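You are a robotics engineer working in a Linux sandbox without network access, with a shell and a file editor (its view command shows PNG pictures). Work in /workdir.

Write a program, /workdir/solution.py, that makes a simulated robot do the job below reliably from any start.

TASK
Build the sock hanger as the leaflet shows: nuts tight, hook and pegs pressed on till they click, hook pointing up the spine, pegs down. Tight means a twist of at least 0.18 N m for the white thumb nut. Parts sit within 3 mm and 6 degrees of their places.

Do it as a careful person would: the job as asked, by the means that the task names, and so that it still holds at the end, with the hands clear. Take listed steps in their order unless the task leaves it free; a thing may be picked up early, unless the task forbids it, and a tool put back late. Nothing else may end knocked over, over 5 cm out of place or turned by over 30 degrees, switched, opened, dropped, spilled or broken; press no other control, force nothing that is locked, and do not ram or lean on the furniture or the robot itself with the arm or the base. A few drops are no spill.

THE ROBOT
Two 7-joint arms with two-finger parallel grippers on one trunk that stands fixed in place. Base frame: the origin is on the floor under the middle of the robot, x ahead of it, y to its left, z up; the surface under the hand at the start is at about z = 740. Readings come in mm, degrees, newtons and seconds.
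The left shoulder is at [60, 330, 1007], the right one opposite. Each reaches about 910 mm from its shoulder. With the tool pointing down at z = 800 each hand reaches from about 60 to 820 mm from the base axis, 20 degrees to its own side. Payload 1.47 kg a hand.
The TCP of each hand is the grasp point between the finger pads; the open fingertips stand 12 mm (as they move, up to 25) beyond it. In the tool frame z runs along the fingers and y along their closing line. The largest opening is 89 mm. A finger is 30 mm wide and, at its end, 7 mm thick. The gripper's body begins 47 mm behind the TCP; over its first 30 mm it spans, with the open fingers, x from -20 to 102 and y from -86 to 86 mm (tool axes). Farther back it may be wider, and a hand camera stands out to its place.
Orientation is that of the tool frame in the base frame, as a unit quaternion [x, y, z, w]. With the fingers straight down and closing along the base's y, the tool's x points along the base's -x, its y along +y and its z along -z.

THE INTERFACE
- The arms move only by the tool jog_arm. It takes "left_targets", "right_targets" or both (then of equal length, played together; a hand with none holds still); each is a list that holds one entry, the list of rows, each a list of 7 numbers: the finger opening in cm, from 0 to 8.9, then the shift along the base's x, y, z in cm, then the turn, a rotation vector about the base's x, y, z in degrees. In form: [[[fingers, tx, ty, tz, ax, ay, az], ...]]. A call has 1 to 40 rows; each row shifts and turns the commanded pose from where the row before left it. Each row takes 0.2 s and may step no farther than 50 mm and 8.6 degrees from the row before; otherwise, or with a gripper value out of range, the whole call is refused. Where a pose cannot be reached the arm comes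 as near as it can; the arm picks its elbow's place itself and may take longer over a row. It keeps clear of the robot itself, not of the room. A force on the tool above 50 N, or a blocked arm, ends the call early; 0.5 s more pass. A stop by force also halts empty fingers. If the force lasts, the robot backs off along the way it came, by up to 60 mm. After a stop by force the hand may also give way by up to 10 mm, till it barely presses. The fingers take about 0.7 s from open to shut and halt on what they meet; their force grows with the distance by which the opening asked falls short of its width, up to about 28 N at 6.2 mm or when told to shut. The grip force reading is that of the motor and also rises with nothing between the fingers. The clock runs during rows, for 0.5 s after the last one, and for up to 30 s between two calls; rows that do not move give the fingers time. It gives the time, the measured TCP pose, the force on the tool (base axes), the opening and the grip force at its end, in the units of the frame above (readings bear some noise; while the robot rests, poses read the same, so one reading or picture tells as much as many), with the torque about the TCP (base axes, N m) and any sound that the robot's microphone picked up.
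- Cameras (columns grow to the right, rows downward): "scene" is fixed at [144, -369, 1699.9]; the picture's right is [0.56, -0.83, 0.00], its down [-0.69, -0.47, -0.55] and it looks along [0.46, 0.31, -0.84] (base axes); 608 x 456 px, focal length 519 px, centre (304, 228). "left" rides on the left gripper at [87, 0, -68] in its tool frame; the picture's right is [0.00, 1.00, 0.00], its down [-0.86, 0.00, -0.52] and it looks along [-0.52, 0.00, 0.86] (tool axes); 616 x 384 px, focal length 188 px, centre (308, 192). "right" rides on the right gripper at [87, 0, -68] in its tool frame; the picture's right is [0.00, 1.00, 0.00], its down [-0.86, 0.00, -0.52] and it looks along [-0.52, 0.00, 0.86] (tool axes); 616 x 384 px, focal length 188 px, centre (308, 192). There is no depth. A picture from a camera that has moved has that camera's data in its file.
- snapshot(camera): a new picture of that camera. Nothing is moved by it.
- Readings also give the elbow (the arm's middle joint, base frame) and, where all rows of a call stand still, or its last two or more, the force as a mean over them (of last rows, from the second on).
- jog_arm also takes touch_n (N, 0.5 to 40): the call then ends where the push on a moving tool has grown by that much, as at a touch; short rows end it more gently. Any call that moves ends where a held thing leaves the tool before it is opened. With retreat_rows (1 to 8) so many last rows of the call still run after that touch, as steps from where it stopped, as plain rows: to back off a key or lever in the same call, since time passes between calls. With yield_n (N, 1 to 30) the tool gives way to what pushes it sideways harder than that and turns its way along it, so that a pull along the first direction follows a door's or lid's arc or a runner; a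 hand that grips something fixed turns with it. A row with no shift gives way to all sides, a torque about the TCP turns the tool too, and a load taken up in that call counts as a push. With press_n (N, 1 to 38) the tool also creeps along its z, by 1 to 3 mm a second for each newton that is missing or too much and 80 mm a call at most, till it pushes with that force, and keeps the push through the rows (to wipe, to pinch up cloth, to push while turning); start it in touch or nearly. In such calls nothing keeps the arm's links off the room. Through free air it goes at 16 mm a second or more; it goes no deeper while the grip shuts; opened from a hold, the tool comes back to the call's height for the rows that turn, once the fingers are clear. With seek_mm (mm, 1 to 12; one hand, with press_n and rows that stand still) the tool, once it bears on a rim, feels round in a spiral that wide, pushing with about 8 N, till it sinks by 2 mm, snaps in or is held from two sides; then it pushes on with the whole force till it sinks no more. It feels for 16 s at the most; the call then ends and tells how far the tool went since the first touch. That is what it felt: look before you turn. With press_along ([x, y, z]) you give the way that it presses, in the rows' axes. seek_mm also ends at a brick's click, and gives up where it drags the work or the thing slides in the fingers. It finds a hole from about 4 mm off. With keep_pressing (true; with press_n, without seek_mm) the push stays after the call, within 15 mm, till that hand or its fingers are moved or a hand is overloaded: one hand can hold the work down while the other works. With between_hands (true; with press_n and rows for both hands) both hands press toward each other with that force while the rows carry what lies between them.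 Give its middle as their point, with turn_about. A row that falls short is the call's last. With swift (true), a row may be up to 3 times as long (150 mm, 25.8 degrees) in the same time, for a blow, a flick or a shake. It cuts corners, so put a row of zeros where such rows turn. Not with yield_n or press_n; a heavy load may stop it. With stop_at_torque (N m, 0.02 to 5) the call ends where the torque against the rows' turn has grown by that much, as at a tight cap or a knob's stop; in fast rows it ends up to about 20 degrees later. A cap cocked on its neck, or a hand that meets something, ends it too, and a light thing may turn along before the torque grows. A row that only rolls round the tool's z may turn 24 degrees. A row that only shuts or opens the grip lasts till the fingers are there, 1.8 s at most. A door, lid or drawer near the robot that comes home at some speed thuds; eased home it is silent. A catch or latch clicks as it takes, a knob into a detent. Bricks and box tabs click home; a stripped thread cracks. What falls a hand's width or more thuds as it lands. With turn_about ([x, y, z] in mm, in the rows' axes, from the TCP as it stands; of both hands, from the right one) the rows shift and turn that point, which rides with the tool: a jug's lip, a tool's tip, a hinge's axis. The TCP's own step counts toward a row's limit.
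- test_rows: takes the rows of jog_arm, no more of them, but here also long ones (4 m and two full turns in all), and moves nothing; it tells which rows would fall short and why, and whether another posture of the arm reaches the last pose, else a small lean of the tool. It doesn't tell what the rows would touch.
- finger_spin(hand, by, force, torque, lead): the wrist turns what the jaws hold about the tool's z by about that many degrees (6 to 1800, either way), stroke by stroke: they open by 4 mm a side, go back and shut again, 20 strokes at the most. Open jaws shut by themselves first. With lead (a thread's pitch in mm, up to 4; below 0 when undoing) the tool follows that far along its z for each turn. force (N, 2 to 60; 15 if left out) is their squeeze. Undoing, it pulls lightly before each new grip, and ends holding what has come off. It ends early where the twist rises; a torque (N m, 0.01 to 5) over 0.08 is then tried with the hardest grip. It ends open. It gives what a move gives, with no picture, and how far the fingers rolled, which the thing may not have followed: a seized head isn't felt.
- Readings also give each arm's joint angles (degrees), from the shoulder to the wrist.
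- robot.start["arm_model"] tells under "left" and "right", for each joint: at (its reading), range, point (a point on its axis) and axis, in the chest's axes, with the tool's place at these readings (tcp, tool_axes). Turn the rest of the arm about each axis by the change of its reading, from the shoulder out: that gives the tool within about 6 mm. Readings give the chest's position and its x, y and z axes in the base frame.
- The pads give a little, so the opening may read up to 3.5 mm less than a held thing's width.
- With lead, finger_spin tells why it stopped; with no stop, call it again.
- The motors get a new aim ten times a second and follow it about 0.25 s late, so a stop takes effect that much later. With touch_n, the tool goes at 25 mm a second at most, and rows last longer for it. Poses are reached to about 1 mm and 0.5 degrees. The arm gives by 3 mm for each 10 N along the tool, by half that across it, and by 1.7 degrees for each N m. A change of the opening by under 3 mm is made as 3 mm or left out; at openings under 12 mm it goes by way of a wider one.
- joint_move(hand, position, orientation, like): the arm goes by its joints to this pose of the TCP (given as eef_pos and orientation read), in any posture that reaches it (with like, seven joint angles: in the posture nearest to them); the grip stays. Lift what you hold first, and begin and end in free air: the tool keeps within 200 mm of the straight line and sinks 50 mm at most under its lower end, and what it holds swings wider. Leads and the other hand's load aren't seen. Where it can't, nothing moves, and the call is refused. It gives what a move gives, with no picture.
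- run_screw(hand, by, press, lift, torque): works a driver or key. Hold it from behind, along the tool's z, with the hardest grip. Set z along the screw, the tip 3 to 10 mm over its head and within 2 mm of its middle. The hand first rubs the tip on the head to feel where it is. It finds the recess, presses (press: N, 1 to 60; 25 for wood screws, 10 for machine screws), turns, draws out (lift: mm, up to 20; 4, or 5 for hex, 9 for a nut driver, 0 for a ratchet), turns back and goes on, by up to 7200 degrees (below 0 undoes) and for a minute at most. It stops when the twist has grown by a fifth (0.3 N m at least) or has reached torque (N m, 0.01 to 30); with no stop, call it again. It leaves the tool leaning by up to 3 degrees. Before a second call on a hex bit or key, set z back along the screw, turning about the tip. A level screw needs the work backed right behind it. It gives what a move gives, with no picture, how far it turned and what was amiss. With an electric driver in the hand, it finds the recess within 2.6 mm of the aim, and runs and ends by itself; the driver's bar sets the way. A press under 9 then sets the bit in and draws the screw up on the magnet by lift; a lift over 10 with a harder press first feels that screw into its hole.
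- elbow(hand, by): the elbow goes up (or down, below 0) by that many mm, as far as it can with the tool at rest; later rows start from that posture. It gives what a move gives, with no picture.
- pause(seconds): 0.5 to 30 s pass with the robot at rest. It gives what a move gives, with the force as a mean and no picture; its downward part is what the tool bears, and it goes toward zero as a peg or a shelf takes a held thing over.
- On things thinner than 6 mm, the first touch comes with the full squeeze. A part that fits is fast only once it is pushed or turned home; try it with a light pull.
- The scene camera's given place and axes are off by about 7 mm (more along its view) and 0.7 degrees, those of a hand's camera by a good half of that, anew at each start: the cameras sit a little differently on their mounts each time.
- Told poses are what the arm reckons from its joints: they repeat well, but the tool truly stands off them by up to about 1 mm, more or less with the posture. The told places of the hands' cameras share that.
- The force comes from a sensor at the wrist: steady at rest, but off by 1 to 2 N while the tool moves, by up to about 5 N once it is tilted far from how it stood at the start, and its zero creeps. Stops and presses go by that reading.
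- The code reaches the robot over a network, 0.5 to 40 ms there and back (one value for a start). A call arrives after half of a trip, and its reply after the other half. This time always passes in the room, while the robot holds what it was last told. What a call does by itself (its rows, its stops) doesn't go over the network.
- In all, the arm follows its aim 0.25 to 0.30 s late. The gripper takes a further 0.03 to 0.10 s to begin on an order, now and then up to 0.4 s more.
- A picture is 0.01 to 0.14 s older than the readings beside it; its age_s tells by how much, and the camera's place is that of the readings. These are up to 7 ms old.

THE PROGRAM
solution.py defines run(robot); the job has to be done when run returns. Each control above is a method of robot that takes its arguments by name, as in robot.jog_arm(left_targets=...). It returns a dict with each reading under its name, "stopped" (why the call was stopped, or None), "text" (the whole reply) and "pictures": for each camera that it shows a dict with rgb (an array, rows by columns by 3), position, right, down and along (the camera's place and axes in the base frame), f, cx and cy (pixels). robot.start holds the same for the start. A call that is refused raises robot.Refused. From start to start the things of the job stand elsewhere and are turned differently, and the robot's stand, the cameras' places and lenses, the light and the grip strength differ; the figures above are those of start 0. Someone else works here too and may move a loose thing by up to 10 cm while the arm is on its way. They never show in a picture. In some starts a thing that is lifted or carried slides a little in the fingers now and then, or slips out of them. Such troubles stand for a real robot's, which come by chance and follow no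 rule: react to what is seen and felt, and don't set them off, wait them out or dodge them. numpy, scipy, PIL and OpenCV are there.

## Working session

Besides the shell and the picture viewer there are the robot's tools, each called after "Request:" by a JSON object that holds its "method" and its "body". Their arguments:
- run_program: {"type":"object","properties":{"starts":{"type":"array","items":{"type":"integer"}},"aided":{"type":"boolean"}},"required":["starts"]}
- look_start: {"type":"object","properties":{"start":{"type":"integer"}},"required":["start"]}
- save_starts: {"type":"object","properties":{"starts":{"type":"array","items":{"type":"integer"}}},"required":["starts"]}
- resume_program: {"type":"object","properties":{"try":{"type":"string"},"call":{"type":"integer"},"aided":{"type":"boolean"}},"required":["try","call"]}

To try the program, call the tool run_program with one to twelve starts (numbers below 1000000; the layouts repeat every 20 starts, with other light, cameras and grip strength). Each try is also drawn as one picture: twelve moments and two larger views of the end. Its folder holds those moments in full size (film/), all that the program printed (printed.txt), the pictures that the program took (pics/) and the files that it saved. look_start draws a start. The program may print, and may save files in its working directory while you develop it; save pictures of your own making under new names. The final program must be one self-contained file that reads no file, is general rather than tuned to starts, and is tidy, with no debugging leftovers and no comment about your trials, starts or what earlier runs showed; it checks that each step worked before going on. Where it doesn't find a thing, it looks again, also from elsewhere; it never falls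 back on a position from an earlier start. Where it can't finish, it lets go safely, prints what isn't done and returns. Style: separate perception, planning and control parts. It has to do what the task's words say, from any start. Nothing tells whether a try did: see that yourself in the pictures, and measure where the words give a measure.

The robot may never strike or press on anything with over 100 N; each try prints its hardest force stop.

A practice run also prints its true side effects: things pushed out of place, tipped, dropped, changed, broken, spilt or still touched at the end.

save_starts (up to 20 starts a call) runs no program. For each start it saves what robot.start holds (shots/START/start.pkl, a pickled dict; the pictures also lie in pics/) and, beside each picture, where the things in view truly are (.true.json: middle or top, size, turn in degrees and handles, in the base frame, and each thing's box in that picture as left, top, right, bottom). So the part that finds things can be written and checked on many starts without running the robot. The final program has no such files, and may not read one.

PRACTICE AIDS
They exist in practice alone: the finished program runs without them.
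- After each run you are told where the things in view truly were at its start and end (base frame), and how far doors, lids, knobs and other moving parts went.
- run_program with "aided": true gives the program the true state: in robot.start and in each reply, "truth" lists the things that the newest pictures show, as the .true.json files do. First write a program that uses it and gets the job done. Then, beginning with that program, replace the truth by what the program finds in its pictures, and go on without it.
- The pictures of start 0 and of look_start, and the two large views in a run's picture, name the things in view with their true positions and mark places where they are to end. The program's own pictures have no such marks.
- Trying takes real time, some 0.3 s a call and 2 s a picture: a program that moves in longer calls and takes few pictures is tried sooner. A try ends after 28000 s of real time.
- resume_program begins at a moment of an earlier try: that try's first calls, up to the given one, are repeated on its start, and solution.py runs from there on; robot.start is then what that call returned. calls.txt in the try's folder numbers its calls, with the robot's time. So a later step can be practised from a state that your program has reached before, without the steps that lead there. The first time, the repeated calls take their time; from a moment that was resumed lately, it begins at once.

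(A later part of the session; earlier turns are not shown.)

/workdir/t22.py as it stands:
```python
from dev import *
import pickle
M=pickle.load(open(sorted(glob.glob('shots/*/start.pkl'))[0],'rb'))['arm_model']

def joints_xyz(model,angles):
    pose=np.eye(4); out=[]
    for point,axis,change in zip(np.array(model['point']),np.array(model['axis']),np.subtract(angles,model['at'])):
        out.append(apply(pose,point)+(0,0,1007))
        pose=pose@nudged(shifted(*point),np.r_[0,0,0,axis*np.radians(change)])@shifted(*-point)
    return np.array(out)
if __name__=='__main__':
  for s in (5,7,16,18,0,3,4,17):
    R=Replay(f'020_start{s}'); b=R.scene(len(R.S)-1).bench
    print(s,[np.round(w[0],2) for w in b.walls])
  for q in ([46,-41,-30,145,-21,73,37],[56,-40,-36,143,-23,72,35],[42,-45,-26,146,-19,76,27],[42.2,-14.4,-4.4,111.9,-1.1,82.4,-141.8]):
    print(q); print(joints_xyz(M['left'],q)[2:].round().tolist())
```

```bash
cd /workdir && f=$(grep -l "1102.1     #495 jog_arm right 11" runs/02[01]_start*/trace.txt); echo $f; n=$(grep -n "1102.1     #495 jog_arm right 11" $f | cut -d: -f1); sed -n "$((n-32)),$((n+8))p" $f | cut -c1-260; grep -h "stopped in" runs/02[01]_start*/trace.txt | grep -v "changed by as much" | cut -c1-250
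```

```text
runs/021_start34/trace.txt
 1073.0       #480 jog_arm left 3  [380.0,-83.3,787.0] F [-3.0,3.3,24.7] w 0.0 q [82,28,-31,117,22,40,41]    
 1074.2       #481 jog_arm left 3  [379.8,-83.4,786.4] F [-4.2,5.0,34.4] w 0.0 q [82,28,-31,117,23,39,41] CLICK  snap 
 1075.3       #482 jog_arm left 3  [380.8,-84.1,790.3] F [-0.1,-0.1,0.7] w 0.0 q [81,28,-30,115,22,42,41]    
 1076.2       #483 jog_arm left 2  [379.6,-84.2,807.6] F [-0.2,-0.2,0.5] w 0.0 q [82,26,-32,115,19,44,43]    
 1076.2     < click_home  -> True 
 1076.2   < press_on  -> None 
 1076.2 < build  -> None 
 1076.2 > build ( peg 6 of the long bar)
 1076.2   = next_part ( peg 6 of the long bar [460.0,0.0,749.6,-90.3] ) -> (<peg [295,-307,745] y173 t0> [392.4,-131.3,749.6,-86.0]) 
 1076.2   > take ( <peg [295,-307,745] y173 t0> [392.4,-131.3,749.6,-86.0])
 1080.3     #484 jog_arm left 17  [490.0,400.0,989.3] F [0.0,0.1,0.7] w 0.0 q [64,-20,-66,120,-20,69,7]    
 1081.3     #485 jog_arm right 2  [489.2,-380.0,1027.2] F [0.0,-0.1,-1.0] w 77.5 q [69,-25,-64,116,-23,77,12]    
 1081.3     > swing_to (right [489.2,-380.0,1027.2]f0p-0)
 1083.0       #486 joint_move right 0  [489.7,-379.5,1026.9] F [0.2,0.0,-0.3] w 77.5 q [18,-10,-22,117,-4,72,-4]    
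 1083.0     < swing_to  -> None 
 1085.6     #487 jog_arm right 10  [290.9,-306.9,810.4] F [0.0,0.1,-0.3] w 77.5 q [18,-19,-16,163,-3,50,13]    
 1085.6     #488 picture 88 right
 1085.6     > examine ( <peg [296,-305,745] y173 t0> )
 1085.6       > aim_at ( [295.82,-305.35,745.25] )
 1090.2         #489 jog_arm right 19  [260.1,-200.8,820.7] F [-0.1,-0.1,-0.5] w 0.0 q [13,-35,26,172,22,42,132]    
 1090.2       < aim_at  -> right 
 1090.2       #490 picture 89 right
 1090.2       > aim_at ( [295.82,-305.35,745.25] )
 1091.2         #491 jog_arm right 2  [259.8,-201.0,859.4] F [0.1,-0.1,-0.7] w 0.0 q [12,-44,24,170,20,53,132]    
 1091.2         > swing_to (right [259.8,-201.0,859.4]f246p-0)
 1093.2           #492 joint_move right 0  [259.9,-201.4,859.4] F [0.1,-0.1,-0.6] w 0.0 q [66,-49,-38,169,-33,58,172]    
 1093.2         < swing_to  -> None 
 1098.3         #493 jog_arm right 23  [287.9,-387.2,823.5] F [0.0,0.1,-0.6] w 0.0 q [79,-67,-76,152,-61,100,15]    
 1098.3       < aim_at  -> right 
 1098.3       #494 picture 90 right
 1098.3       = find_attitude ( <peg [298,-305,747] y176 t89> (  )) -> True merit1.18
 1098.3     < examine  -> None <peg [298,-305,747] y176 t89> err[0.7,-1.3,-0.5,-93.7]tt90 agr0.36
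 1102.1     #495 jog_arm right 11  [379.2,-287.7,931.8] F [-0.2,0.3,-0.3] w 23.9 q [91,-54,-66,134,-42,91,31]  stopped in row 6 (right hand): the arm was blocked; the commanded pose is now the measured one  
 1102.1     > swing_to (right [470.0,-190.0,1040.0]f0p0)
 1104.5       #496 joint_move right 0  [469.8,-191.4,1039.6] F [0.1,0.0,-1.0] w 23.9 q [47,-10,-26,114,-4,75,23]    
 1104.5     < swing_to  -> None 
 1108.2     #497 jog_arm right 15  [298.2,-299.5,821.8] F [-0.4,0.1,-0.5] w 23.9 q [18,-34,-14,173,-12,41,109]    
 1108.2     #498 picture 91 right
 1108.2     > examine ( <peg [298,-305,747] y176 t89> )
 1108.2     < examine  -> None <peg [297,-305,747] y180 t89> err[-0.1,-0.9,-0.5,-90.3]tt90 agr0.52
 1108.2     > grasp (right <hold right g3 [297.4,-300.6,775.5]f-90p0 c17.0 relay>)
  778.4       #290 jog_arm right 5 {'press_n': 5, 'seek_mm': 4} [604.7,-56.1,778.2] F [0.0,-0.4,0.2] w 18.9 q [42,42,-18,92,16,49,17]  stopped in row 5 (right hand): it sank and bears again, or is held from two sides; the commanded pose is now t  
 1229.1       #558 jog_arm right 5 {'press_n': 5, 'seek_mm': 4} [509.4,-131.4,778.8] F [0.2,-0.7,0.7] w 18.9 q [52,24,-28,122,19,38,10]  stopped in row 5 (right hand): it sank and bears again, or is held from two sides; the commanded pose is now t  
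  745.4       #254 jog_arm right 5 {'press_n': 5, 'seek_mm': 4} [555.4,4.2,778.8] F [0.6,-0.4,0.5] w 18.7 q [59,42,-31,96,27,49,24]  stopped in row 5 (right hand): it sank and bears again, or is held from two sides; the commanded pose is now t  
 1088.6       #462 jog_arm right 5 {'press_n': 5, 'seek_mm': 4} [459.0,-118.0,778.4] F [0.6,0.0,0.4] w 18.7 q [62,19,-33,132,18,33,15]  stopped in row 5 (right hand): it sank and bears again, or is held from two sides; the commanded pose is now t  
  444.9       #164 jog_arm left 3  [638.2,237.6,826.9] F [0.3,-0.1,-0.5] w 0.0 q [42,38,-40,97,29,55,41]  stopped in row 3 (left hand): the held thing left the tool; the commanded pose is now the measured one  
  444.9     ! grasp the left hand was stopped in row 3 (left hand): the held thing left the tool; the commanded pose is now the measured one
  444.9   ! take the left hand was stopped in row 3 (left hand): the held thing left the tool; the commanded pose is now the measured one
  444.9 ! build the left hand was stopped in row 3 (left hand): the held thing left the tool; the commanded pose is now the measured one
  157.0     #81 jog_arm right 23  [561.7,-43.1,821.9] F [0.2,-0.8,0.4] w 0.0 q [57,34,-32,100,22,52,-16]  stopped in row 16 (right hand): the held thing left the tool; the commanded pose is now the measured one  
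  157.0   ! put_in the right hand was stopped in row 16 (right hand): the held thing left the tool; the commanded pose is now the measured one
  157.0 ! build the right hand was stopped in row 16 (right hand): the held thing left the tool; the commanded pose is now the measured one
  281.6       #159 jog_arm left 5 {'press_n': 5, 'seek_mm': 4} [511.4,-14.2,800.9] F [-0.3,0.2,1.1] w 26.7 q [55,32,-20,104,14,47,-10]  stopped in row 5 (left hand): it sank and bears again, or is held from two sides; the commanded pose is now th  
  702.8     #234 jog_arm left 16  [350.3,274.7,985.2] F [0.1,0.7,0.3] w 0.0 q [47,-42,-29,145,-20,74,29]  stopped in row 14 (left hand): the arm was blocked (forearm on something outside); the commanded pose is now t  
  702.8   ! take the left hand was stopped in row 14 (left hand): the arm was blocked (forearm on something outside); the commanded pose is now the measured one
  702.8 ! build the left hand was stopped in row 14 (left hand): the arm was blocked (forearm on something outside); the commanded pose is now the measured one
  718.2       #245 jog_arm right 11  [580.0,92.9,816.4] F [-0.1,-1.0,0.4] w 0.0 q [49,50,-16,69,13,62,36]  stopped in row 10 (right hand): the held thing left the tool; the commanded pose is now the measured one  
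  718.2     ! line_up the right hand was stopped in row 10 (right hand): the held thing left the tool; the commanded pose is now the measured one
  718.2   ! put_in the right hand was stopped in row 10 (right hand): the held thing left the tool; the commanded pose is now the measured one
  718.2 ! build the right hand was stopped in row 10 (right hand): the held thing left the tool; the commanded pose is now the measured one
  816.2     #304 jog_arm left 14  [336.0,292.2,994.5] F [-0.4,-0.4,0.1] w 0.0 q [44,-47,-28,146,-20,77,28]  stopped in row 13 (left hand): the arm was blocked; the commanded pose is now the measured one  
  816.2   ! take the left hand was stopped in row 13 (left hand): the arm was blocked; the commanded pose is now the measured one
  816.2 ! build the left hand was stopped in row 13 (left hand): the arm was blocked; the commanded pose is now the measured one
 1244.6   #568 jog_arm left 12  [336.9,295.1,994.2] F [-0.3,-0.7,0.3] w 0.0 q [42,-46,-26,146,-19,77,26]  stopped in row 11 (left hand): the arm was blocked; the commanded pose is now the measured one  
 1244.6 ! square_up the left hand was stopped in row 11 (left hand): the arm was blocked; the commanded pose is now the measured one
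 1094.2       #474 jog_arm right 5 {'press_n': 5, 'seek_mm': 4} [373.5,-135.0,777.7] F [0.3,-0.3,1.3] w 18.8 q [48,4,-16,150,2,27,28]  stopped in row 5 (right hand): it sank and bears again, or is held from two sides; the commanded pose is now t  
  150.9     #78 jog_arm left 13  [335.4,295.8,992.8] F [-0.2,0.0,0.2] w 0.0 q [41,-46,-26,146,-19,77,27]  stopped in row 12 (left hand): the arm was blocked; the commanded pose is now the measured one  
  150.9   ! take the left hand was stopped in row 12 (left hand): the arm was blocked; the commanded pose is now the measured one
  150.9 ! build the left hand was stopped in row 12 (left hand): the arm was blocked; the commanded pose is now the measured one
  203.0       #112 jog_arm left 14  [562.1,104.6,828.9] F [0.2,-0.1,0.7] w 0.0 q [63,33,-44,106,28,52,65]  stopped in row 8 (left hand): the held thing left the tool; the commanded pose is now the measured one  
  203.0     ! line_up the left hand was stopped in row 8 (left hand): the held thing left the tool; the commanded pose is now the measured one
  203.0   ! put_in the left hand was stopped in row 8 (left hand): the held thing left the tool; the commanded pose is now the measured one
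  203.0 ! build the left hand was stopped in row 8 (left hand): the held thing left the tool; the commanded pose is now the measured one
  206.8     #114 jog_arm left 12  [449.5,244.1,956.1] F [-1.0,-0.1,-0.3] w 0.0 q [65,-34,-44,146,-46,52,61]  stopped in row 9 (left hand): the arm was blocked (forearm on something outside); the commanded pose is now th  
 1003.6       #419 jog_arm right 5 {'press_n': 5, 'seek_mm': 4} [464.9,37.0,778.5] F [0.6,-0.1,0.8] w 18.8 q [69,33,-29,110,23,43,26]  stopped in row 5 (right hand): it sank and bears again, or is held from two sides; the commanded pose is now t  
 1023.0       #435 jog_arm right 3  [675.6,-400.1,822.3] F [0.2,-0.1,0.5] w 0.0 q [18,42,-32,88,24,57,-37]  stopped in row 3 (right hand): the held thing left the tool; the commanded pose is now the measured one  
 1023.0     ! grasp the right hand was stopped in row 3 (right hand): the held thing left the tool; the commanded pose is now the measured one
 1023.0   ! take the right hand was stopped in row 3 (right hand): the held thing left the tool; the commanded pose is now the measured one
 1023.0 ! build the right hand was stopped in row 3 (right hand): the held thing left the tool; the commanded pose is now the measured one
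 1077.2     #464 jog_arm right 18  [665.2,-237.8,835.1] F [0.3,-0.2,0.6] w 0.0 q [12,35,-4,90,2,55,-77]  stopped in row 9 (right hand): the held thing left the tool; the commanded pose is now the measured one thud 
 1077.2   ! lay_down the right hand was stopped in row 9 (right hand): the held thing left the tool; the commanded pose is now the measured one
 1077.2 ! build the right hand was stopped in row 9 (right hand): the held thing left the tool; the commanded pose is now the measured one
 1330.1 #607 jog_arm left 12  [338.7,285.5,993.1] F [-1.0,-0.3,-0.3] w 0.0 q [46,-46,-28,146,-20,77,30]  stopped in row 11 (left hand): the arm was blocked; the commanded pose is now the measured one  
  656.5       #202 jog_arm left 5 {'press_n': 5, 'seek_mm': 4} [631.4,-0.9,781.7] F [-0.1,0.3,1.1] w 17.9 q [46,52,-24,74,22,58,18]  stopped in row 5 (left hand): it sank and bears again, or is held from two sides; the commanded pose is now th  
  689.5       #226 jog_arm right 5 {'press_n': 5, 'seek_mm': 4} [568.7,109.2,778.6] F [-0.2,-0.3,0.5] w 18.8 q [58,56,-28,69,26,60,34]  stopped in row 5 (right hand): it sank and bears again, or is held from two sides; the commanded pose is now t  
  749.2       #272 jog_arm right 5 {'press_n': 5, 'seek_mm': 4} [556.8,-40.9,778.1] F [-0.2,0.0,0.7] w 18.8 q [56,38,-30,102,25,46,19]  stopped in row 5 (right hand): it sank and bears again, or is held from two sides; the commanded pose is now t  
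  111.4     #54 jog_arm left 14  [358.5,287.3,981.9] F [0.2,0.1,0.2] w 0.0 q [46,-41,-30,145,-21,73,37]  stopped in row 12 (left hand): the arm was blocked (forearm on something outside); the commanded pose is now t  
  111.4   ! take the left hand was stopped in row 12 (left hand): the arm was blocked (forearm on something outside); the commanded pose is now the measured one
  111.4 ! build the left hand was stopped in row 12 (left hand): the arm was blocked (forearm on something outside); the commanded pose is now the measured one
  113.0     #56 jog_arm left 5  [344.8,293.6,990.0] F [0.2,0.0,-0.1] w 0.0 q [46,-45,-30,145,-22,76,33]  stopped in row 3 (left hand): the arm was blocked (forearm on something outside); the commanded pose is now th  
  113.0   ! take the left hand was stopped in row 3 (left hand): the arm was blocked (forearm on something outside); the commanded pose is now the measured one
  113.0 ! build the left hand was stopped in row 3 (left hand): the arm was blocked (forearm on something outside); the commanded pose is now the measured one
  675.5     #208 jog_arm left 14  [366.2,257.9,980.8] F [-0.2,0.0,-0.1] w 0.0 q [56,-40,-36,143,-23,72,35]  stopped in row 12 (left hand): the arm was blocked (forearm on something outside); the commanded pose is now t  
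  675.5   ! take the left hand was stopped in row 12 (left hand): the arm was blocked (forearm on something outside); the commanded pose is now the measured one
  675.5 ! build the left hand was stopped in row 12 (left hand): the arm was blocked (forearm on something outside); the commanded pose is now the measured one
  677.6     #210 jog_arm left 5  [363.4,260.9,982.4] F [-0.3,0.0,-0.1] w 0.0 q [52,-39,-32,143,-21,72,33]  stopped in row 2 (left hand): the arm was blocked (forearm on something outside); the commanded pose is now th  
  677.6   ! take the left hand was stopped in row 2 (left hand): the arm was blocked (forearm on something outside); the commanded pose is now the measured one
  677.6 ! build the left hand was stopped in row 2 (left hand): the arm was blocked (forearm on something outside); the commanded pose is now the measured one
  678.6     #212 jog_arm left 5  [352.6,273.8,988.1] F [0.2,-0.3,0.1] w 0.0 q [51,-43,-32,144,-22,75,32]  stopped in row 3 (left hand): the arm was blocked (forearm on something outside); the commanded pose is now th  
  678.6   ! take the left hand was stopped in row 3 (left hand): the arm was blocked (forearm on something outside); the commanded pose is now the measured one
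  678.6 ! build the left hand was stopped in row 3 (left hand): the arm was blocked (forearm on something outside); the commanded pose is now the measured one
  680.4     #214 jog_arm left 4  [349.8,276.4,988.6] F [-0.2,-0.5,0.0] w 0.0 q [47,-42,-29,144,-20,75,30]  stopped in row 2 (left hand): the arm was blocked (forearm on something outside); the commanded pose is now th  
  680.4   ! take the left hand was stopped in row 2 (left hand): the arm was blocked (forearm on something outside); the commanded pose is now the measured one
  680.4 ! build the left hand was stopped in row 2 (left hand): the arm was blocked (forearm on something outside); the commanded pose is now the measured one
  681.5     #216 jog_arm left 4  [336.6,291.0,994.9] F [-0.2,-0.2,-0.1] w 0.0 q [45,-46,-28,146,-21,78,29]  stopped in row 3 (left hand): the arm was blocked; the commanded pose is now the measured one  
  681.5   ! take the left hand was stopped in row 3 (left hand): the arm was blocked; the commanded pose is now the measured one
< truncated lines 108-129 >
...nd): it sank and bears again, or is held from two sides; the commanded pose is now t  
  676.5     #223 jog_arm left 16  [337.0,290.0,993.1] F [0.3,0.0,0.1] w 0.0 q [44,-46,-28,146,-20,77,28]  stopped in row 15 (left hand): the arm was blocked; the commanded pose is now the measured one  
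  676.5   ! take the left hand was stopped in row 15 (left hand): the arm was blocked; the commanded pose is now the measured one
  676.5 ! build the left hand was stopped in row 15 (left hand): the arm was blocked; the commanded pose is now the measured one
  792.2       #299 jog_arm right 5 {'press_n': 5, 'seek_mm': 4} [549.3,-102.8,777.8] F [0.0,-0.1,1.0] w 18.9 q [50,32,-27,112,21,41,16]  stopped in row 5 (right hand): it sank and bears again, or is held from two sides; the commanded pose is now t  
 1088.1       #481 jog_arm right 5 {'press_n': 5, 'seek_mm': 4} [469.3,-127.1,778.4] F [-0.1,0.1,1.4] w 18.9 q [48,18,-21,131,12,33,20]  stopped in row 5 (right hand): it sank and bears again, or is held from two sides; the commanded pose is now t  
 1107.6   #495 jog_arm left 12  [337.3,287.8,993.1] F [0.3,0.4,-0.2] w 0.0 q [45,-46,-28,146,-20,77,29]  stopped in row 11 (left hand): the arm was blocked; the commanded pose is now the measured one  
 1107.6 ! square_up the left hand was stopped in row 11 (left hand): the arm was blocked; the commanded pose is now the measured one
 1114.0   #499 jog_arm left 12  [339.1,284.1,990.7] F [0.2,0.1,-0.2] w 0.0 q [46,-45,-28,146,-21,77,30]  stopped in row 11 (left hand): the arm was blocked; the commanded pose is now the measured one  
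 1114.0 ! square_up the left hand was stopped in row 11 (left hand): the arm was blocked; the commanded pose is now the measured one
 1120.2   #503 jog_arm left 12  [346.4,274.1,985.0] F [0.2,0.5,-0.1] w 0.0 q [49,-43,-30,145,-21,75,32]  stopped in row 10 (left hand): the arm was blocked; the commanded pose is now the measured one  
 1120.2 ! square_up the left hand was stopped in row 10 (left hand): the arm was blocked; the commanded pose is now the measured one
 1126.2   #507 jog_arm left 12  [350.2,269.3,982.5] F [0.4,0.2,-0.2] w 0.0 q [50,-43,-31,145,-22,74,32]  stopped in row 10 (left hand): the arm was blocked; the commanded pose is now the measured one  
 1126.2 ! square_up the left hand was stopped in row 10 (left hand): the arm was blocked; the commanded pose is now the measured one
 1132.3   #511 jog_arm left 12  [351.1,263.4,982.0] F [0.6,0.2,-0.4] w 0.0 q [52,-42,-31,145,-22,74,33]  stopped in row 10 (left hand): the arm was blocked; the commanded pose is now the measured one  
 1132.3 ! square_up the left hand was stopped in row 10 (left hand): the arm was blocked; the commanded pose is now the measured one
 1141.5   #515 jog_arm left 12  [351.2,270.8,983.2] F [0.4,0.5,-0.6] w 0.0 q [48,-41,-29,145,-21,74,31]  stopped in row 10 (left hand): the arm was blocked; the commanded pose is now the measured one  
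 1141.5 ! square_up the left hand was stopped in row 10 (left hand): the arm was blocked; the commanded pose is now the measured one
 1147.7   #519 jog_arm left 12  [345.2,274.3,985.9] F [0.1,0.4,-0.2] w 0.0 q [48,-44,-30,146,-21,75,31]  stopped in row 10 (left hand): the arm was blocked; the commanded pose is now the measured one  
 1147.7 ! square_up the left hand was stopped in row 10 (left hand): the arm was blocked; the commanded pose is now the measured one
 1155.9   #523 jog_arm left 12  [342.0,276.8,986.8] F [0.3,-0.8,-0.3] w 0.0 q [45,-43,-27,146,-19,75,29]  stopped in row 10 (left hand): the arm was blocked (forearm on something outside); the commanded pose is now t  
 1155.9 ! square_up the left hand was stopped in row 10 (left hand): the arm was blocked (forearm on something outside); the commanded pose is now the measured one
 1164.3   #527 jog_arm left 12  [329.2,298.1,997.6] F [0.2,-0.1,-0.4] w 0.0 q [40,-46,-25,146,-18,78,26]  stopped in row 12 (left hand): the arm was blocked (forearm on something outside); the commanded pose is now t  
 1164.3 ! square_up the left hand was stopped in row 12 (left hand): the arm was blocked (forearm on something outside); the commanded pose is now the measured one
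 1226.8   #561 jog_arm left 12  [335.2,291.9,995.6] F [0.3,0.5,-0.1] w 0.0 q [44,-47,-28,146,-20,77,28]  stopped in row 11 (left hand): the arm was blocked; the commanded pose is now the measured one  
 1226.8 ! square_up the left hand was stopped in row 11 (left hand): the arm was blocked; the commanded pose is now the measured one
  734.4       #260 jog_arm right 5 {'press_n': 5, 'seek_mm': 4} [556.9,47.8,777.8] F [-0.3,0.2,0.9] w 18.8 q [58,46,-27,87,24,52,27]  stopped in row 5 (right hand): it sank and bears again, or is held from two sides; the commanded pose is now t  
  765.0       #250 jog_arm left 5 {'press_n': 5, 'seek_mm': 4} [628.0,9.1,782.7] F [-0.3,0.7,1.1] w 18.0 q [46,51,-24,77,22,57,21]  stopped in row 5 (left hand): it sank and bears again, or is held from two sides; the commanded pose is now th  
 1140.1       #462 jog_arm right 5 {'press_n': 5, 'seek_mm': 4} [460.3,42.0,778.3] F [0.6,0.2,0.8] w 18.8 q [69,33,-28,110,22,43,29]  stopped in row 5 (right hand): it sank and bears again, or is held from two sides; the commanded pose is now t  
  769.3       #275 jog_arm right 5 {'press_n': 5, 'seek_mm': 4} [608.0,24.7,777.7] F [-0.2,-0.2,0.8] w 18.8 q [45,50,-17,77,16,55,27]  stopped in row 5 (right hand): it sank and bears again, or is held from two sides; the commanded pose is now t  
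  170.6       #91 jog_arm left 3  [556.9,363.6,827.3] F [0.4,0.0,0.2] w 0.0 q [13,17,-18,121,7,43,-42]  stopped in row 3 (left hand): the held thing left the tool; the commanded pose is now the measured one  
  170.6     ! grasp the left hand was stopped in row 3 (left hand): the held thing left the tool; the commanded pose is now the measured one
  170.6   ! take the left hand was stopped in row 3 (left hand): the held thing left the tool; the commanded pose is now the measured one
  170.6 ! build the left hand was stopped in row 3 (left hand): the held thing left the tool; the commanded pose is now the measured one
  828.1       #301 jog_arm right 5 {'press_n': 5, 'seek_mm': 4} [557.1,38.3,778.1] F [0.0,0.3,1.0] w 18.7 q [44,42,-9,90,8,49,34]  stopped in row 5 (right hand): it sank and bears again, or is held from two sides; the commanded pose is now t  
  903.5       #347 jog_arm right 5 {'press_n': 5, 'seek_mm': 4} [556.2,-111.8,777.4] F [-0.3,0.3,1.0] w 18.7 q [53,33,-31,110,25,43,8]  stopped in row 5 (right hand): it sank and bears again, or is held from two sides; the commanded pose is now t  
 1040.9       #433 jog_arm right 5 {'press_n': 5, 'seek_mm': 4} [466.4,29.2,777.7] F [-0.6,0.4,0.8] w 18.7 q [72,34,-33,110,26,43,22]  stopped in row 5 (right hand): it sank and bears again, or is held from two sides; the commanded pose is now t  
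  934.5       #377 jog_arm right 5 {'press_n': 5, 'seek_mm': 4} [509.6,36.6,777.2] F [-0.9,0.0,0.6] w 18.9 q [61,38,-25,101,21,46,27]  stopped in row 5 (right hand): it sank and bears again, or is held from two sides; the commanded pose is now t  
  686.2       #235 jog_arm right 5 {'press_n': 5, 'seek_mm': 4} [516.9,104.6,777.8] F [-0.3,-0.2,1.0] w 18.6 q [53,44,-12,86,11,51,42]  stopped in row 5 (right hand): it sank and bears again, or is held from two sides; the commanded pose is now t  
  886.0       #347 jog_arm right 5 {'press_n': 5, 'seek_mm': 4} [420.2,92.3,778.1] F [-0.1,-0.5,0.8] w 18.6 q [72,34,-25,107,21,44,38]  stopped in row 5 (right hand): it sank and bears again, or is held from two sides; the commanded pose is now t  
  697.3       #234 jog_arm left 5 {'press_n': 5, 'seek_mm': 4} [651.3,-16.6,782.6] F [-0.8,0.7,1.7] w 18.0 q [45,60,-27,62,26,64,16]  stopped in row 5 (left hand): it sank and bears again, or is held from two sides; the commanded pose is now th  
  830.2       #321 jog_arm right 5 {'press_n': 5, 'seek_mm': 4} [569.2,-57.0,777.8] F [-0.6,0.4,1.4] w 18.8 q [50,37,-25,101,22,46,22]  stopped in row 5 (right hand): it sank and bears again, or is held from two sides; the commanded pose is now t  
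  976.5       #422 jog_arm right 5 {'press_n': 5, 'seek_mm': 4} [491.9,33.9,777.3] F [-0.4,0.6,0.3] w 18.8 q [61,35,-23,105,19,44,34]  stopped in row 5 (right hand): it sank and bears again, or is held from two sides; the commanded pose is now t  
 1026.2       #456 jog_arm right 8  [537.4,-70.0,822.9] F [-0.1,0.1,-0.2] w 0.0 q [56,27,-30,110,18,47,34]  stopped in row 4 (right hand): the held thing left the tool; the commanded pose is now the measured one  
 1026.2     ! line_up the right hand was stopped in row 4 (right hand): the held thing left the tool; the commanded pose is now the measured one
 1026.2   ! put_in the right hand was stopped in row 4 (right hand): the held thing left the tool; the commanded pose is now the measured one
 1026.2 ! build the right hand was stopped in row 4 (right hand): the held thing left the tool; the commanded pose is now the measured one
 1141.1       #525 jog_arm left 5 {'press_n': 5, 'seek_mm': 4} [483.5,-37.9,777.7] F [-1.2,1.1,1.2] w 18.8 q [70,37,-32,105,27,46,18]  stopped in row 5 (left hand): it sank and bears again, or is held from two sides; the commanded pose is now th  
 1300.3     #607 jog_arm right 31  [636.8,-170.5,819.2] F [-0.4,0.6,-0.7] w 0.0 q [22,34,-8,95,5,51,-93]  stopped in row 20 (right hand): the held thing left the tool; the commanded pose is now the measured one  
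 1300.3   ! lay_down the right hand was stopped in row 20 (right hand): the held thing left the tool; the commanded pose is now the measured one
 1300.3 ! build the right hand was stopped in row 20 (right hand): the held thing left the tool; the commanded pose is now the measured one
  112.4       #52 jog_arm left 3  [608.5,-19.8,822.7] F [-0.2,-0.3,0.1] w 0.0 q [24,45,12,77,-10,59,-132]  stopped in row 3 (left hand): the held thing left the tool; the commanded pose is now the measured one  
  112.4     ! grasp the left hand was stopped in row 3 (left hand): the held thing left the tool; the commanded pose is now the measured one
  112.4   ! take the left hand was stopped in row 3 (left hand): the held thing left the tool; the commanded pose is now the measured one
  112.4 ! build the left hand was stopped in row 3 (left hand): the held thing left the tool; the commanded pose is now the measured one
  639.8       #192 jog_arm left 3  [666.6,143.4,827.0] F [-0.9,-0.8,0.5] w 0.0 q [38,44,-29,82,23,60,-2]  stopped in row 3 (left hand): the held thing left the tool; the commanded pose is now the measured one  
  639.8     ! grasp the left hand was stopped in row 3 (left hand): the held thing left the tool; the commanded pose is now the measured one
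  639.8   ! take the left hand was stopped in row 3 (left hand): the held thing left the tool; the commanded pose is now the measured one
  639.8 ! build the left hand was stopped in row 3 (left hand): the held thing left the tool; the commanded pose is now the measured one
  813.7       #299 jog_arm right 5 {'press_n': 5, 'seek_mm': 4} [603.2,-108.9,778.2] F [-0.2,0.5,0.6] w 18.8 q [48,40,-31,98,26,48,6]  stopped in row 5 (right hand): it sank and bears again, or is held from two sides; the commanded pose is now t  
 1060.9       #433 jog_arm right 3  [545.4,-447.0,812.9] F [-0.2,0.2,-0.3] w 0.0 q [30,26,-46,120,26,44,-26]  stopped in row 3 (right hand): the held thing left the tool; the commanded pose is now the measured one  
 1060.9     ! grasp the right hand was stopped in row 3 (right hand): the held thing left the tool; the commanded pose is now the measured one
 1060.9   ! take the right hand was stopped in row 3 (right hand): the held thing left the tool; the commanded pose is now the measured one
 1060.9 ! build the right hand was stopped in row 3 (right hand): the held thing left the tool; the commanded pose is now the measured one
  453.1       #174 jog_arm left 5 {'press_n': 5, 'seek_mm': 4} [488.7,-3.0,801.5] F [-0.4,-0.1,1.0] w 27.6 q [72,32,-38,110,27,47,-18]  stopped in row 5 (left hand): it sank and bears again, or is held from two sides; the commanded pose is now th  
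  664.8       #212 jog_arm right 5 {'press_n': 5, 'seek_mm': 4} [535.5,-4.8,782.7] F [0.0,-0.4,0.1] w 18.1 q [55,36,-23,102,19,46,25]  stopped in row 5 (right hand): it sank and bears again, or is held from two sides; the commanded pose is now t  
  693.7       #234 jog_arm right 5 {'press_n': 5, 'seek_mm': 4} [470.9,103.8,778.0] F [0.0,0.0,0.2] w 18.8 q [64,40,-21,96,18,48,38]  stopped in row 5 (right hand): it sank and bears again, or is held from two sides; the commanded pose is now t  
  726.4       #256 jog_arm right 5 {'press_n': 5, 'seek_mm': 4} [467.1,47.8,777.4] F [-0.3,-0.3,0.1] w 18.8 q [62,33,-21,108,17,42,36]  stopped in row 5 (right hand): it sank and bears again, or is held from two sides; the commanded pose is now t  
  830.4       #323 jog_arm right 13  [374.7,-94.8,821.3] F [-0.1,0.3,-0.6] w 0.0 q [31,0,6,144,-1,36,8]  stopped in row 5 (right hand): the held thing left the tool; the commanded pose is now the measured one  
  830.4     ! line_up the right hand was stopped in row 5 (right hand): the held thing left the tool; the commanded pose is now the measured one
  830.4   ! put_in the right hand was stopped in row 5 (right hand): the held thing left the tool; the commanded pose is now the measured one
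  830.4 ! build the right hand was stopped in row 5 (right hand): the held thing left the tool; the commanded pose is now the measured one
  888.7       #360 jog_arm right 5 {'press_n': 5, 'seek_mm': 4} [367.1,86.5,778.0] F [0.2,0.0,0.8] w 18.8 q [33,27,21,117,-15,39,62]  stopped in row 5 (right hand): it sank and bears again, or is held from two sides; the commanded pose is now t  
 1065.0       #472 jog_arm left 5 {'press_n': 5, 'seek_mm': 4} [375.9,-84.2,777.5] F [-0.4,0.0,1.6] w 18.8 q [82,30,-30,116,23,40,39]  stopped in row 5 (left hand): it sank and bears again, or is held from two sides; the commanded pose is now th  
 1102.1     #495 jog_arm right 11  [379.2,-287.7,931.8] F [-0.2,0.3,-0.3] w 23.9 q [91,-54,-66,134,-42,91,31]  stopped in row 6 (right hand): the arm was blocked; the commanded pose is now the measured one  
 1184.4       #544 jog_arm left 5 {'press_n': 5, 'seek_mm': 4} [378.2,-133.4,778.0] F [-0.5,-0.2,1.4] w 18.8 q [74,34,-20,106,16,43,50]  stopped in row 5 (left hand): it sank and bears again, or is held from two sides; the commanded pose is now th  
  744.1       #253 jog_arm right 5 {'press_n': 5, 'seek_mm': 4} [556.7,49.8,778.2] F [-0.1,0.6,0.8] w 18.9 q [57,46,-26,87,23,52,28]  stopped in row 5 (right hand): it sank and bears again, or is held from two sides; the commanded pose is now t  
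  911.4       #356 jog_arm right 5 {'press_n': 5, 'seek_mm': 4} [611.6,-100.9,778.7] F [0.3,-0.6,-0.7] w 18.6 q [49,42,-32,96,28,49,5]  stopped in row 5 (right hand): it sank and bears again, or is held from two sides; the commanded pose is now t  
```

```bash
cd /workdir && cat t25.py | head -30; python t25.py 021 2>&1 | cut -c1-200 | tail -30
```

```text
from t22 import *
import re,sys
for d in sorted(glob.glob(f'runs/{sys.argv[1]}_start*')):
    R=Replay(d); b=R.scene(len(R.S)-1).bench; E={'left':[],'right':[]}
    for l in open(d+'/trace.txt'):
        if m:=re.search(r'#(\d+) \w+ (left|right) .*?(\[[-\d.,]*\]) F.* q (\[.*?\])',l):
            J=joints_xyz(M[m[2]],eval(m[4])); p=np.array(eval(m[3]))
            if len(sys.argv)>2 and p[2]>975: continue
            E[m[2]].append((round(abs(J[3][1])),int(m[1]),p.round().astype(int).tolist(),eval(m[4])[:3]))
    print(d[9:],[round(w[0][3]) for w in b.walls],*[f"{h[0]} {max(E[h])}" for h in ('right','left')])
start21 [459, 768] r (394, 504, [489, -280, 1007], [68, -16, -55]) l (427, 503, [489, 400, 990], [63, -21, -65])
start22 [459, 768] r (425, 14, [463, -285, 1002], [44, -30, -32]) l (401, 372, [489, 400, 990], [55, -16, -59])
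start25 [660, 570] r (386, 18, [464, -285, 1002], [29, -26, -20]) l (387, 495, [490, 399, 1006], [47, -14, -52])
start27 [657, 573] r (399, 289, [489, -401, 1010], [54, -16, -57]) l (388, 78, [490, 400, 1006], [49, -14, -53])
start29 [515, 714] r (427, 14, [464, -285, 1002], [45, -30, -33]) l (410, 80, [490, 400, 1011], [57, -18, -60])
start30 [612, 618] r (453, 409, [280, -234, 842], [90, -31, -51]) l (389, 529, [490, 400, 1006], [50, -14, -54])
start31 [465, 762] r (517, 476, [491, -300, 990], [94, -44, -71]) l (522, 185, [671, 209, 827], [127, -68, -109])
start33 [603, 628] r (436, 16, [464, -285, 1002], [48, -31, -36]) l (402, 57, [464, 286, 1017], [35, -28, -24])
start34 [559, 674] r (600, 493, [288, -387, 824], [79, -67, -76]) l (476, 169, [316, 276, 848], [49, -41, -42])
start35 [458, 770] r (379, 376, [490, -280, 990], [62, -13, -51]) l (395, 377, [489, 400, 1008], [54, -15, -57])
start36 [655, 575] r (406, 16, [463, -285, 1002], [37, -28, -26]) l (386, 5, [464, 285, 1001], [29, -26, -20])
start39 [502, 730] r (417, 16, [463, -285, 1002], [41, -29, -30]) l (401, 102, [490, 400, 1011], [56, -16, -59])
```

```bash
cd /workdir && grep -E "#(17[6-9]|18[0-7]|46[6-9]|47[0-9]) " runs/021_start31/trace.txt | sed -E 's/F \[[^]]*\] //; s/ +/ /g' | cut -c1-130; grep -E "> (grasp|set_down|swing_to)" runs/021_start31/trace.txt | awk '$1>440 && $1<480' | sed -E 's/ +/ /g' | cut -c1-130
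```

```text
 452.7 #176 jog_arm left 6 {'touch_n': 4} [399.8,388.2,775.9] w 43.6 q [-7,0,-3,155,0,25,129] 
 453.8 #177 jog_arm left 1 [399.7,388.2,776.0] w 29.5 q [-7,0,-3,155,0,25,129] 
 454.9 #178 jog_arm left 3 [399.1,388.8,821.9] w 29.5 q [-7,-9,-2,154,-1,35,130] 
 456.7 #179 jog_arm left 2 [399.2,388.7,838.1] w 29.5 q [-7,-11,-3,153,-0,39,129] 
 458.2 #180 joint_move left 0 [399.2,388.5,838.0] w 29.5 q [32,-15,-44,152,-16,40,141] 
 466.6 #181 jog_arm left 39 [671.3,208.5,825.0] w 29.5 q [127,-68,-109,100,-41,42,-52] 
 467.6 #182 jog_arm left 2 [671.8,208.5,786.3] w 29.5 q [129,-71,-112,100,-43,40,-53] 
 469.4 #183 jog_arm left 7 {'touch_n': 2.5} [670.9,208.9,781.3] w 29.5 q [129,-72,-113,100,-44,39,-53] stopped in row 7 (left hand
 470.3 #184 jog_arm left 1 [670.8,208.8,781.2] w 43.2 q [129,-72,-113,100,-44,39,-53] 
 471.4 #185 jog_arm left 3 [670.6,208.9,826.9] w 43.2 q [127,-68,-109,100,-41,43,-52] 
 475.0 #186 jog_arm left 14 [470.7,189.9,1040.2] w 40.0 q [89,-20,-60,114,-18,77,34] 
 476.5 #187 joint_move left 0 [470.0,190.1,1040.2] w 40.0 q [48,-10,-26,115,-5,74,23] 
 1042.7 #466 jog_arm right 2 [630.9,-122.7,805.8] w 32.9 q [36,32,-12,108,-40,31,-87] 
 1044.4 #467 jog_arm right 6 {'touch_n': 4} [631.0,-121.9,784.6] w 32.9 q [37,34,-13,108,-42,29,-85] 
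 1045.3 #468 jog_arm right 1 [631.1,-121.9,784.7] w 19.2 q [37,34,-13,108,-42,29,-85] 
 1046.5 #469 jog_arm right 3 [630.4,-121.9,830.2] w 19.2 q [36,28,-11,109,-39,34,-89] 
 1056.9 #470 jog_arm right 40 [507.3,189.5,823.7] w 19.2 q [90,68,-47,67,-11,61,101] 
 1058.6 #471 jog_arm right 6 [506.7,190.0,818.8] w 19.2 q [93,82,-55,57,-20,70,111] 
 1059.5 #472 jog_arm right 2 [508.1,190.8,781.0] w 19.2 q [91,87,-53,52,-19,71,113] 
 1060.2 #473 jog_arm right 8 {'touch_n': 2.5} [507.9,190.5,780.7] w 19.2 q [91,86,-53,53,-19,71,113] stopped in row 1 (right hand)
 1061.1 #474 jog_arm right 1 [507.8,190.7,781.0] w 32.9 q [91,87,-53,52,-19,71,113] 
 1062.3 #475 jog_arm right 3 [507.2,190.4,826.6] w 32.9 q [94,81,-54,59,-20,69,111] 
 1066.2 #476 jog_arm right 15 [490.7,-300.2,989.9] w 0.0 q [94,-44,-71,119,-41,81,37] 
 1067.1 #477 jog_arm left 2 [489.7,399.3,1002.4] w 31.9 q [39,-12,-45,120,-8,69,-2] 
 1068.3 #478 joint_move left 0 [489.7,398.9,1001.5] w 31.9 q [15,-9,-23,120,-4,68,-6] 
 1070.9 #479 jog_arm left 10 [537.3,173.3,822.8] w 31.9 q [27,18,-9,120,4,42,-15] 
 449.7 > grasp (left <hold left g4 [399.4,388.1,775.5]f139p0 c8.1 relay>)
 456.7 > swing_to (left [399.2,388.7,838.1]f139p0)
 466.6 > set_down (left [671.4,208.5,779.2]f-75p35)
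 475.0 > swing_to (left [470.0,190.0,1040.0]f0p0)
```

```bash
cd /workdir && cat > t26.py <<'EOF'
import re,glob,numpy as np
D=[]
for d in sorted(glob.glob('runs/02[01]_start*')):
    last={}
    for l in open(d+'/trace.txt'):
        if m:=re.search(r'#(\d+) (\w+) (left|right) .*?(\[[-\d.,]*\]) F.* q (\[.*?\])',l):
            q=np.array(eval(m[5]),float); h=m[3]
            if m[2]=='jog_arm' and h in last and abs(q[6]-last[h][6])>45 and abs(q[2])<90 and abs(last[h][2])<90:
                D.append((last[h][1],q[1],q[6]-last[h][6],q[2]-last[h][2],q[5],last[h][5]))
            last[h]=q
D=np.array(D); print(len(D))
mid=(D[:,0]+D[:,1])/2
for a,b in ((-70,-25),(-25,-15),(-15,-5),(-5,5),(5,15),(15,25),(25,35),(35,50),(50,90)):
    s=(mid>=a)&(mid<b)
    if s.sum()>2:
        A=np.c_[D[s,2],np.ones(s.sum())]; c=np.linalg.lstsq(A,D[s,3],rcond=None)[0]
        print(a,b,s.sum(),c.round(2),'res',np.std(D[s,3]-A@c).round(1))
EOF
python t26.py
```

```text
1125
-70 -25 8 [0.3  0.48] res 17.7
-25 -15 34 [0.08 2.12] res 7.7
-15 -5 56 [ 0.06 -0.61] res 10.4
-5 5 156 [0.03 0.71] res 9.6
5 15 125 [-0.06  1.11] res 12.8
15 25 155 [-0.12 -0.33] res 13.7
25 35 237 [-0.17 -0.15] res 10.8
35 50 269 [-0.2   0.31] res 10.1
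50 90 85 [-0.22  1.48] res 13.6
```

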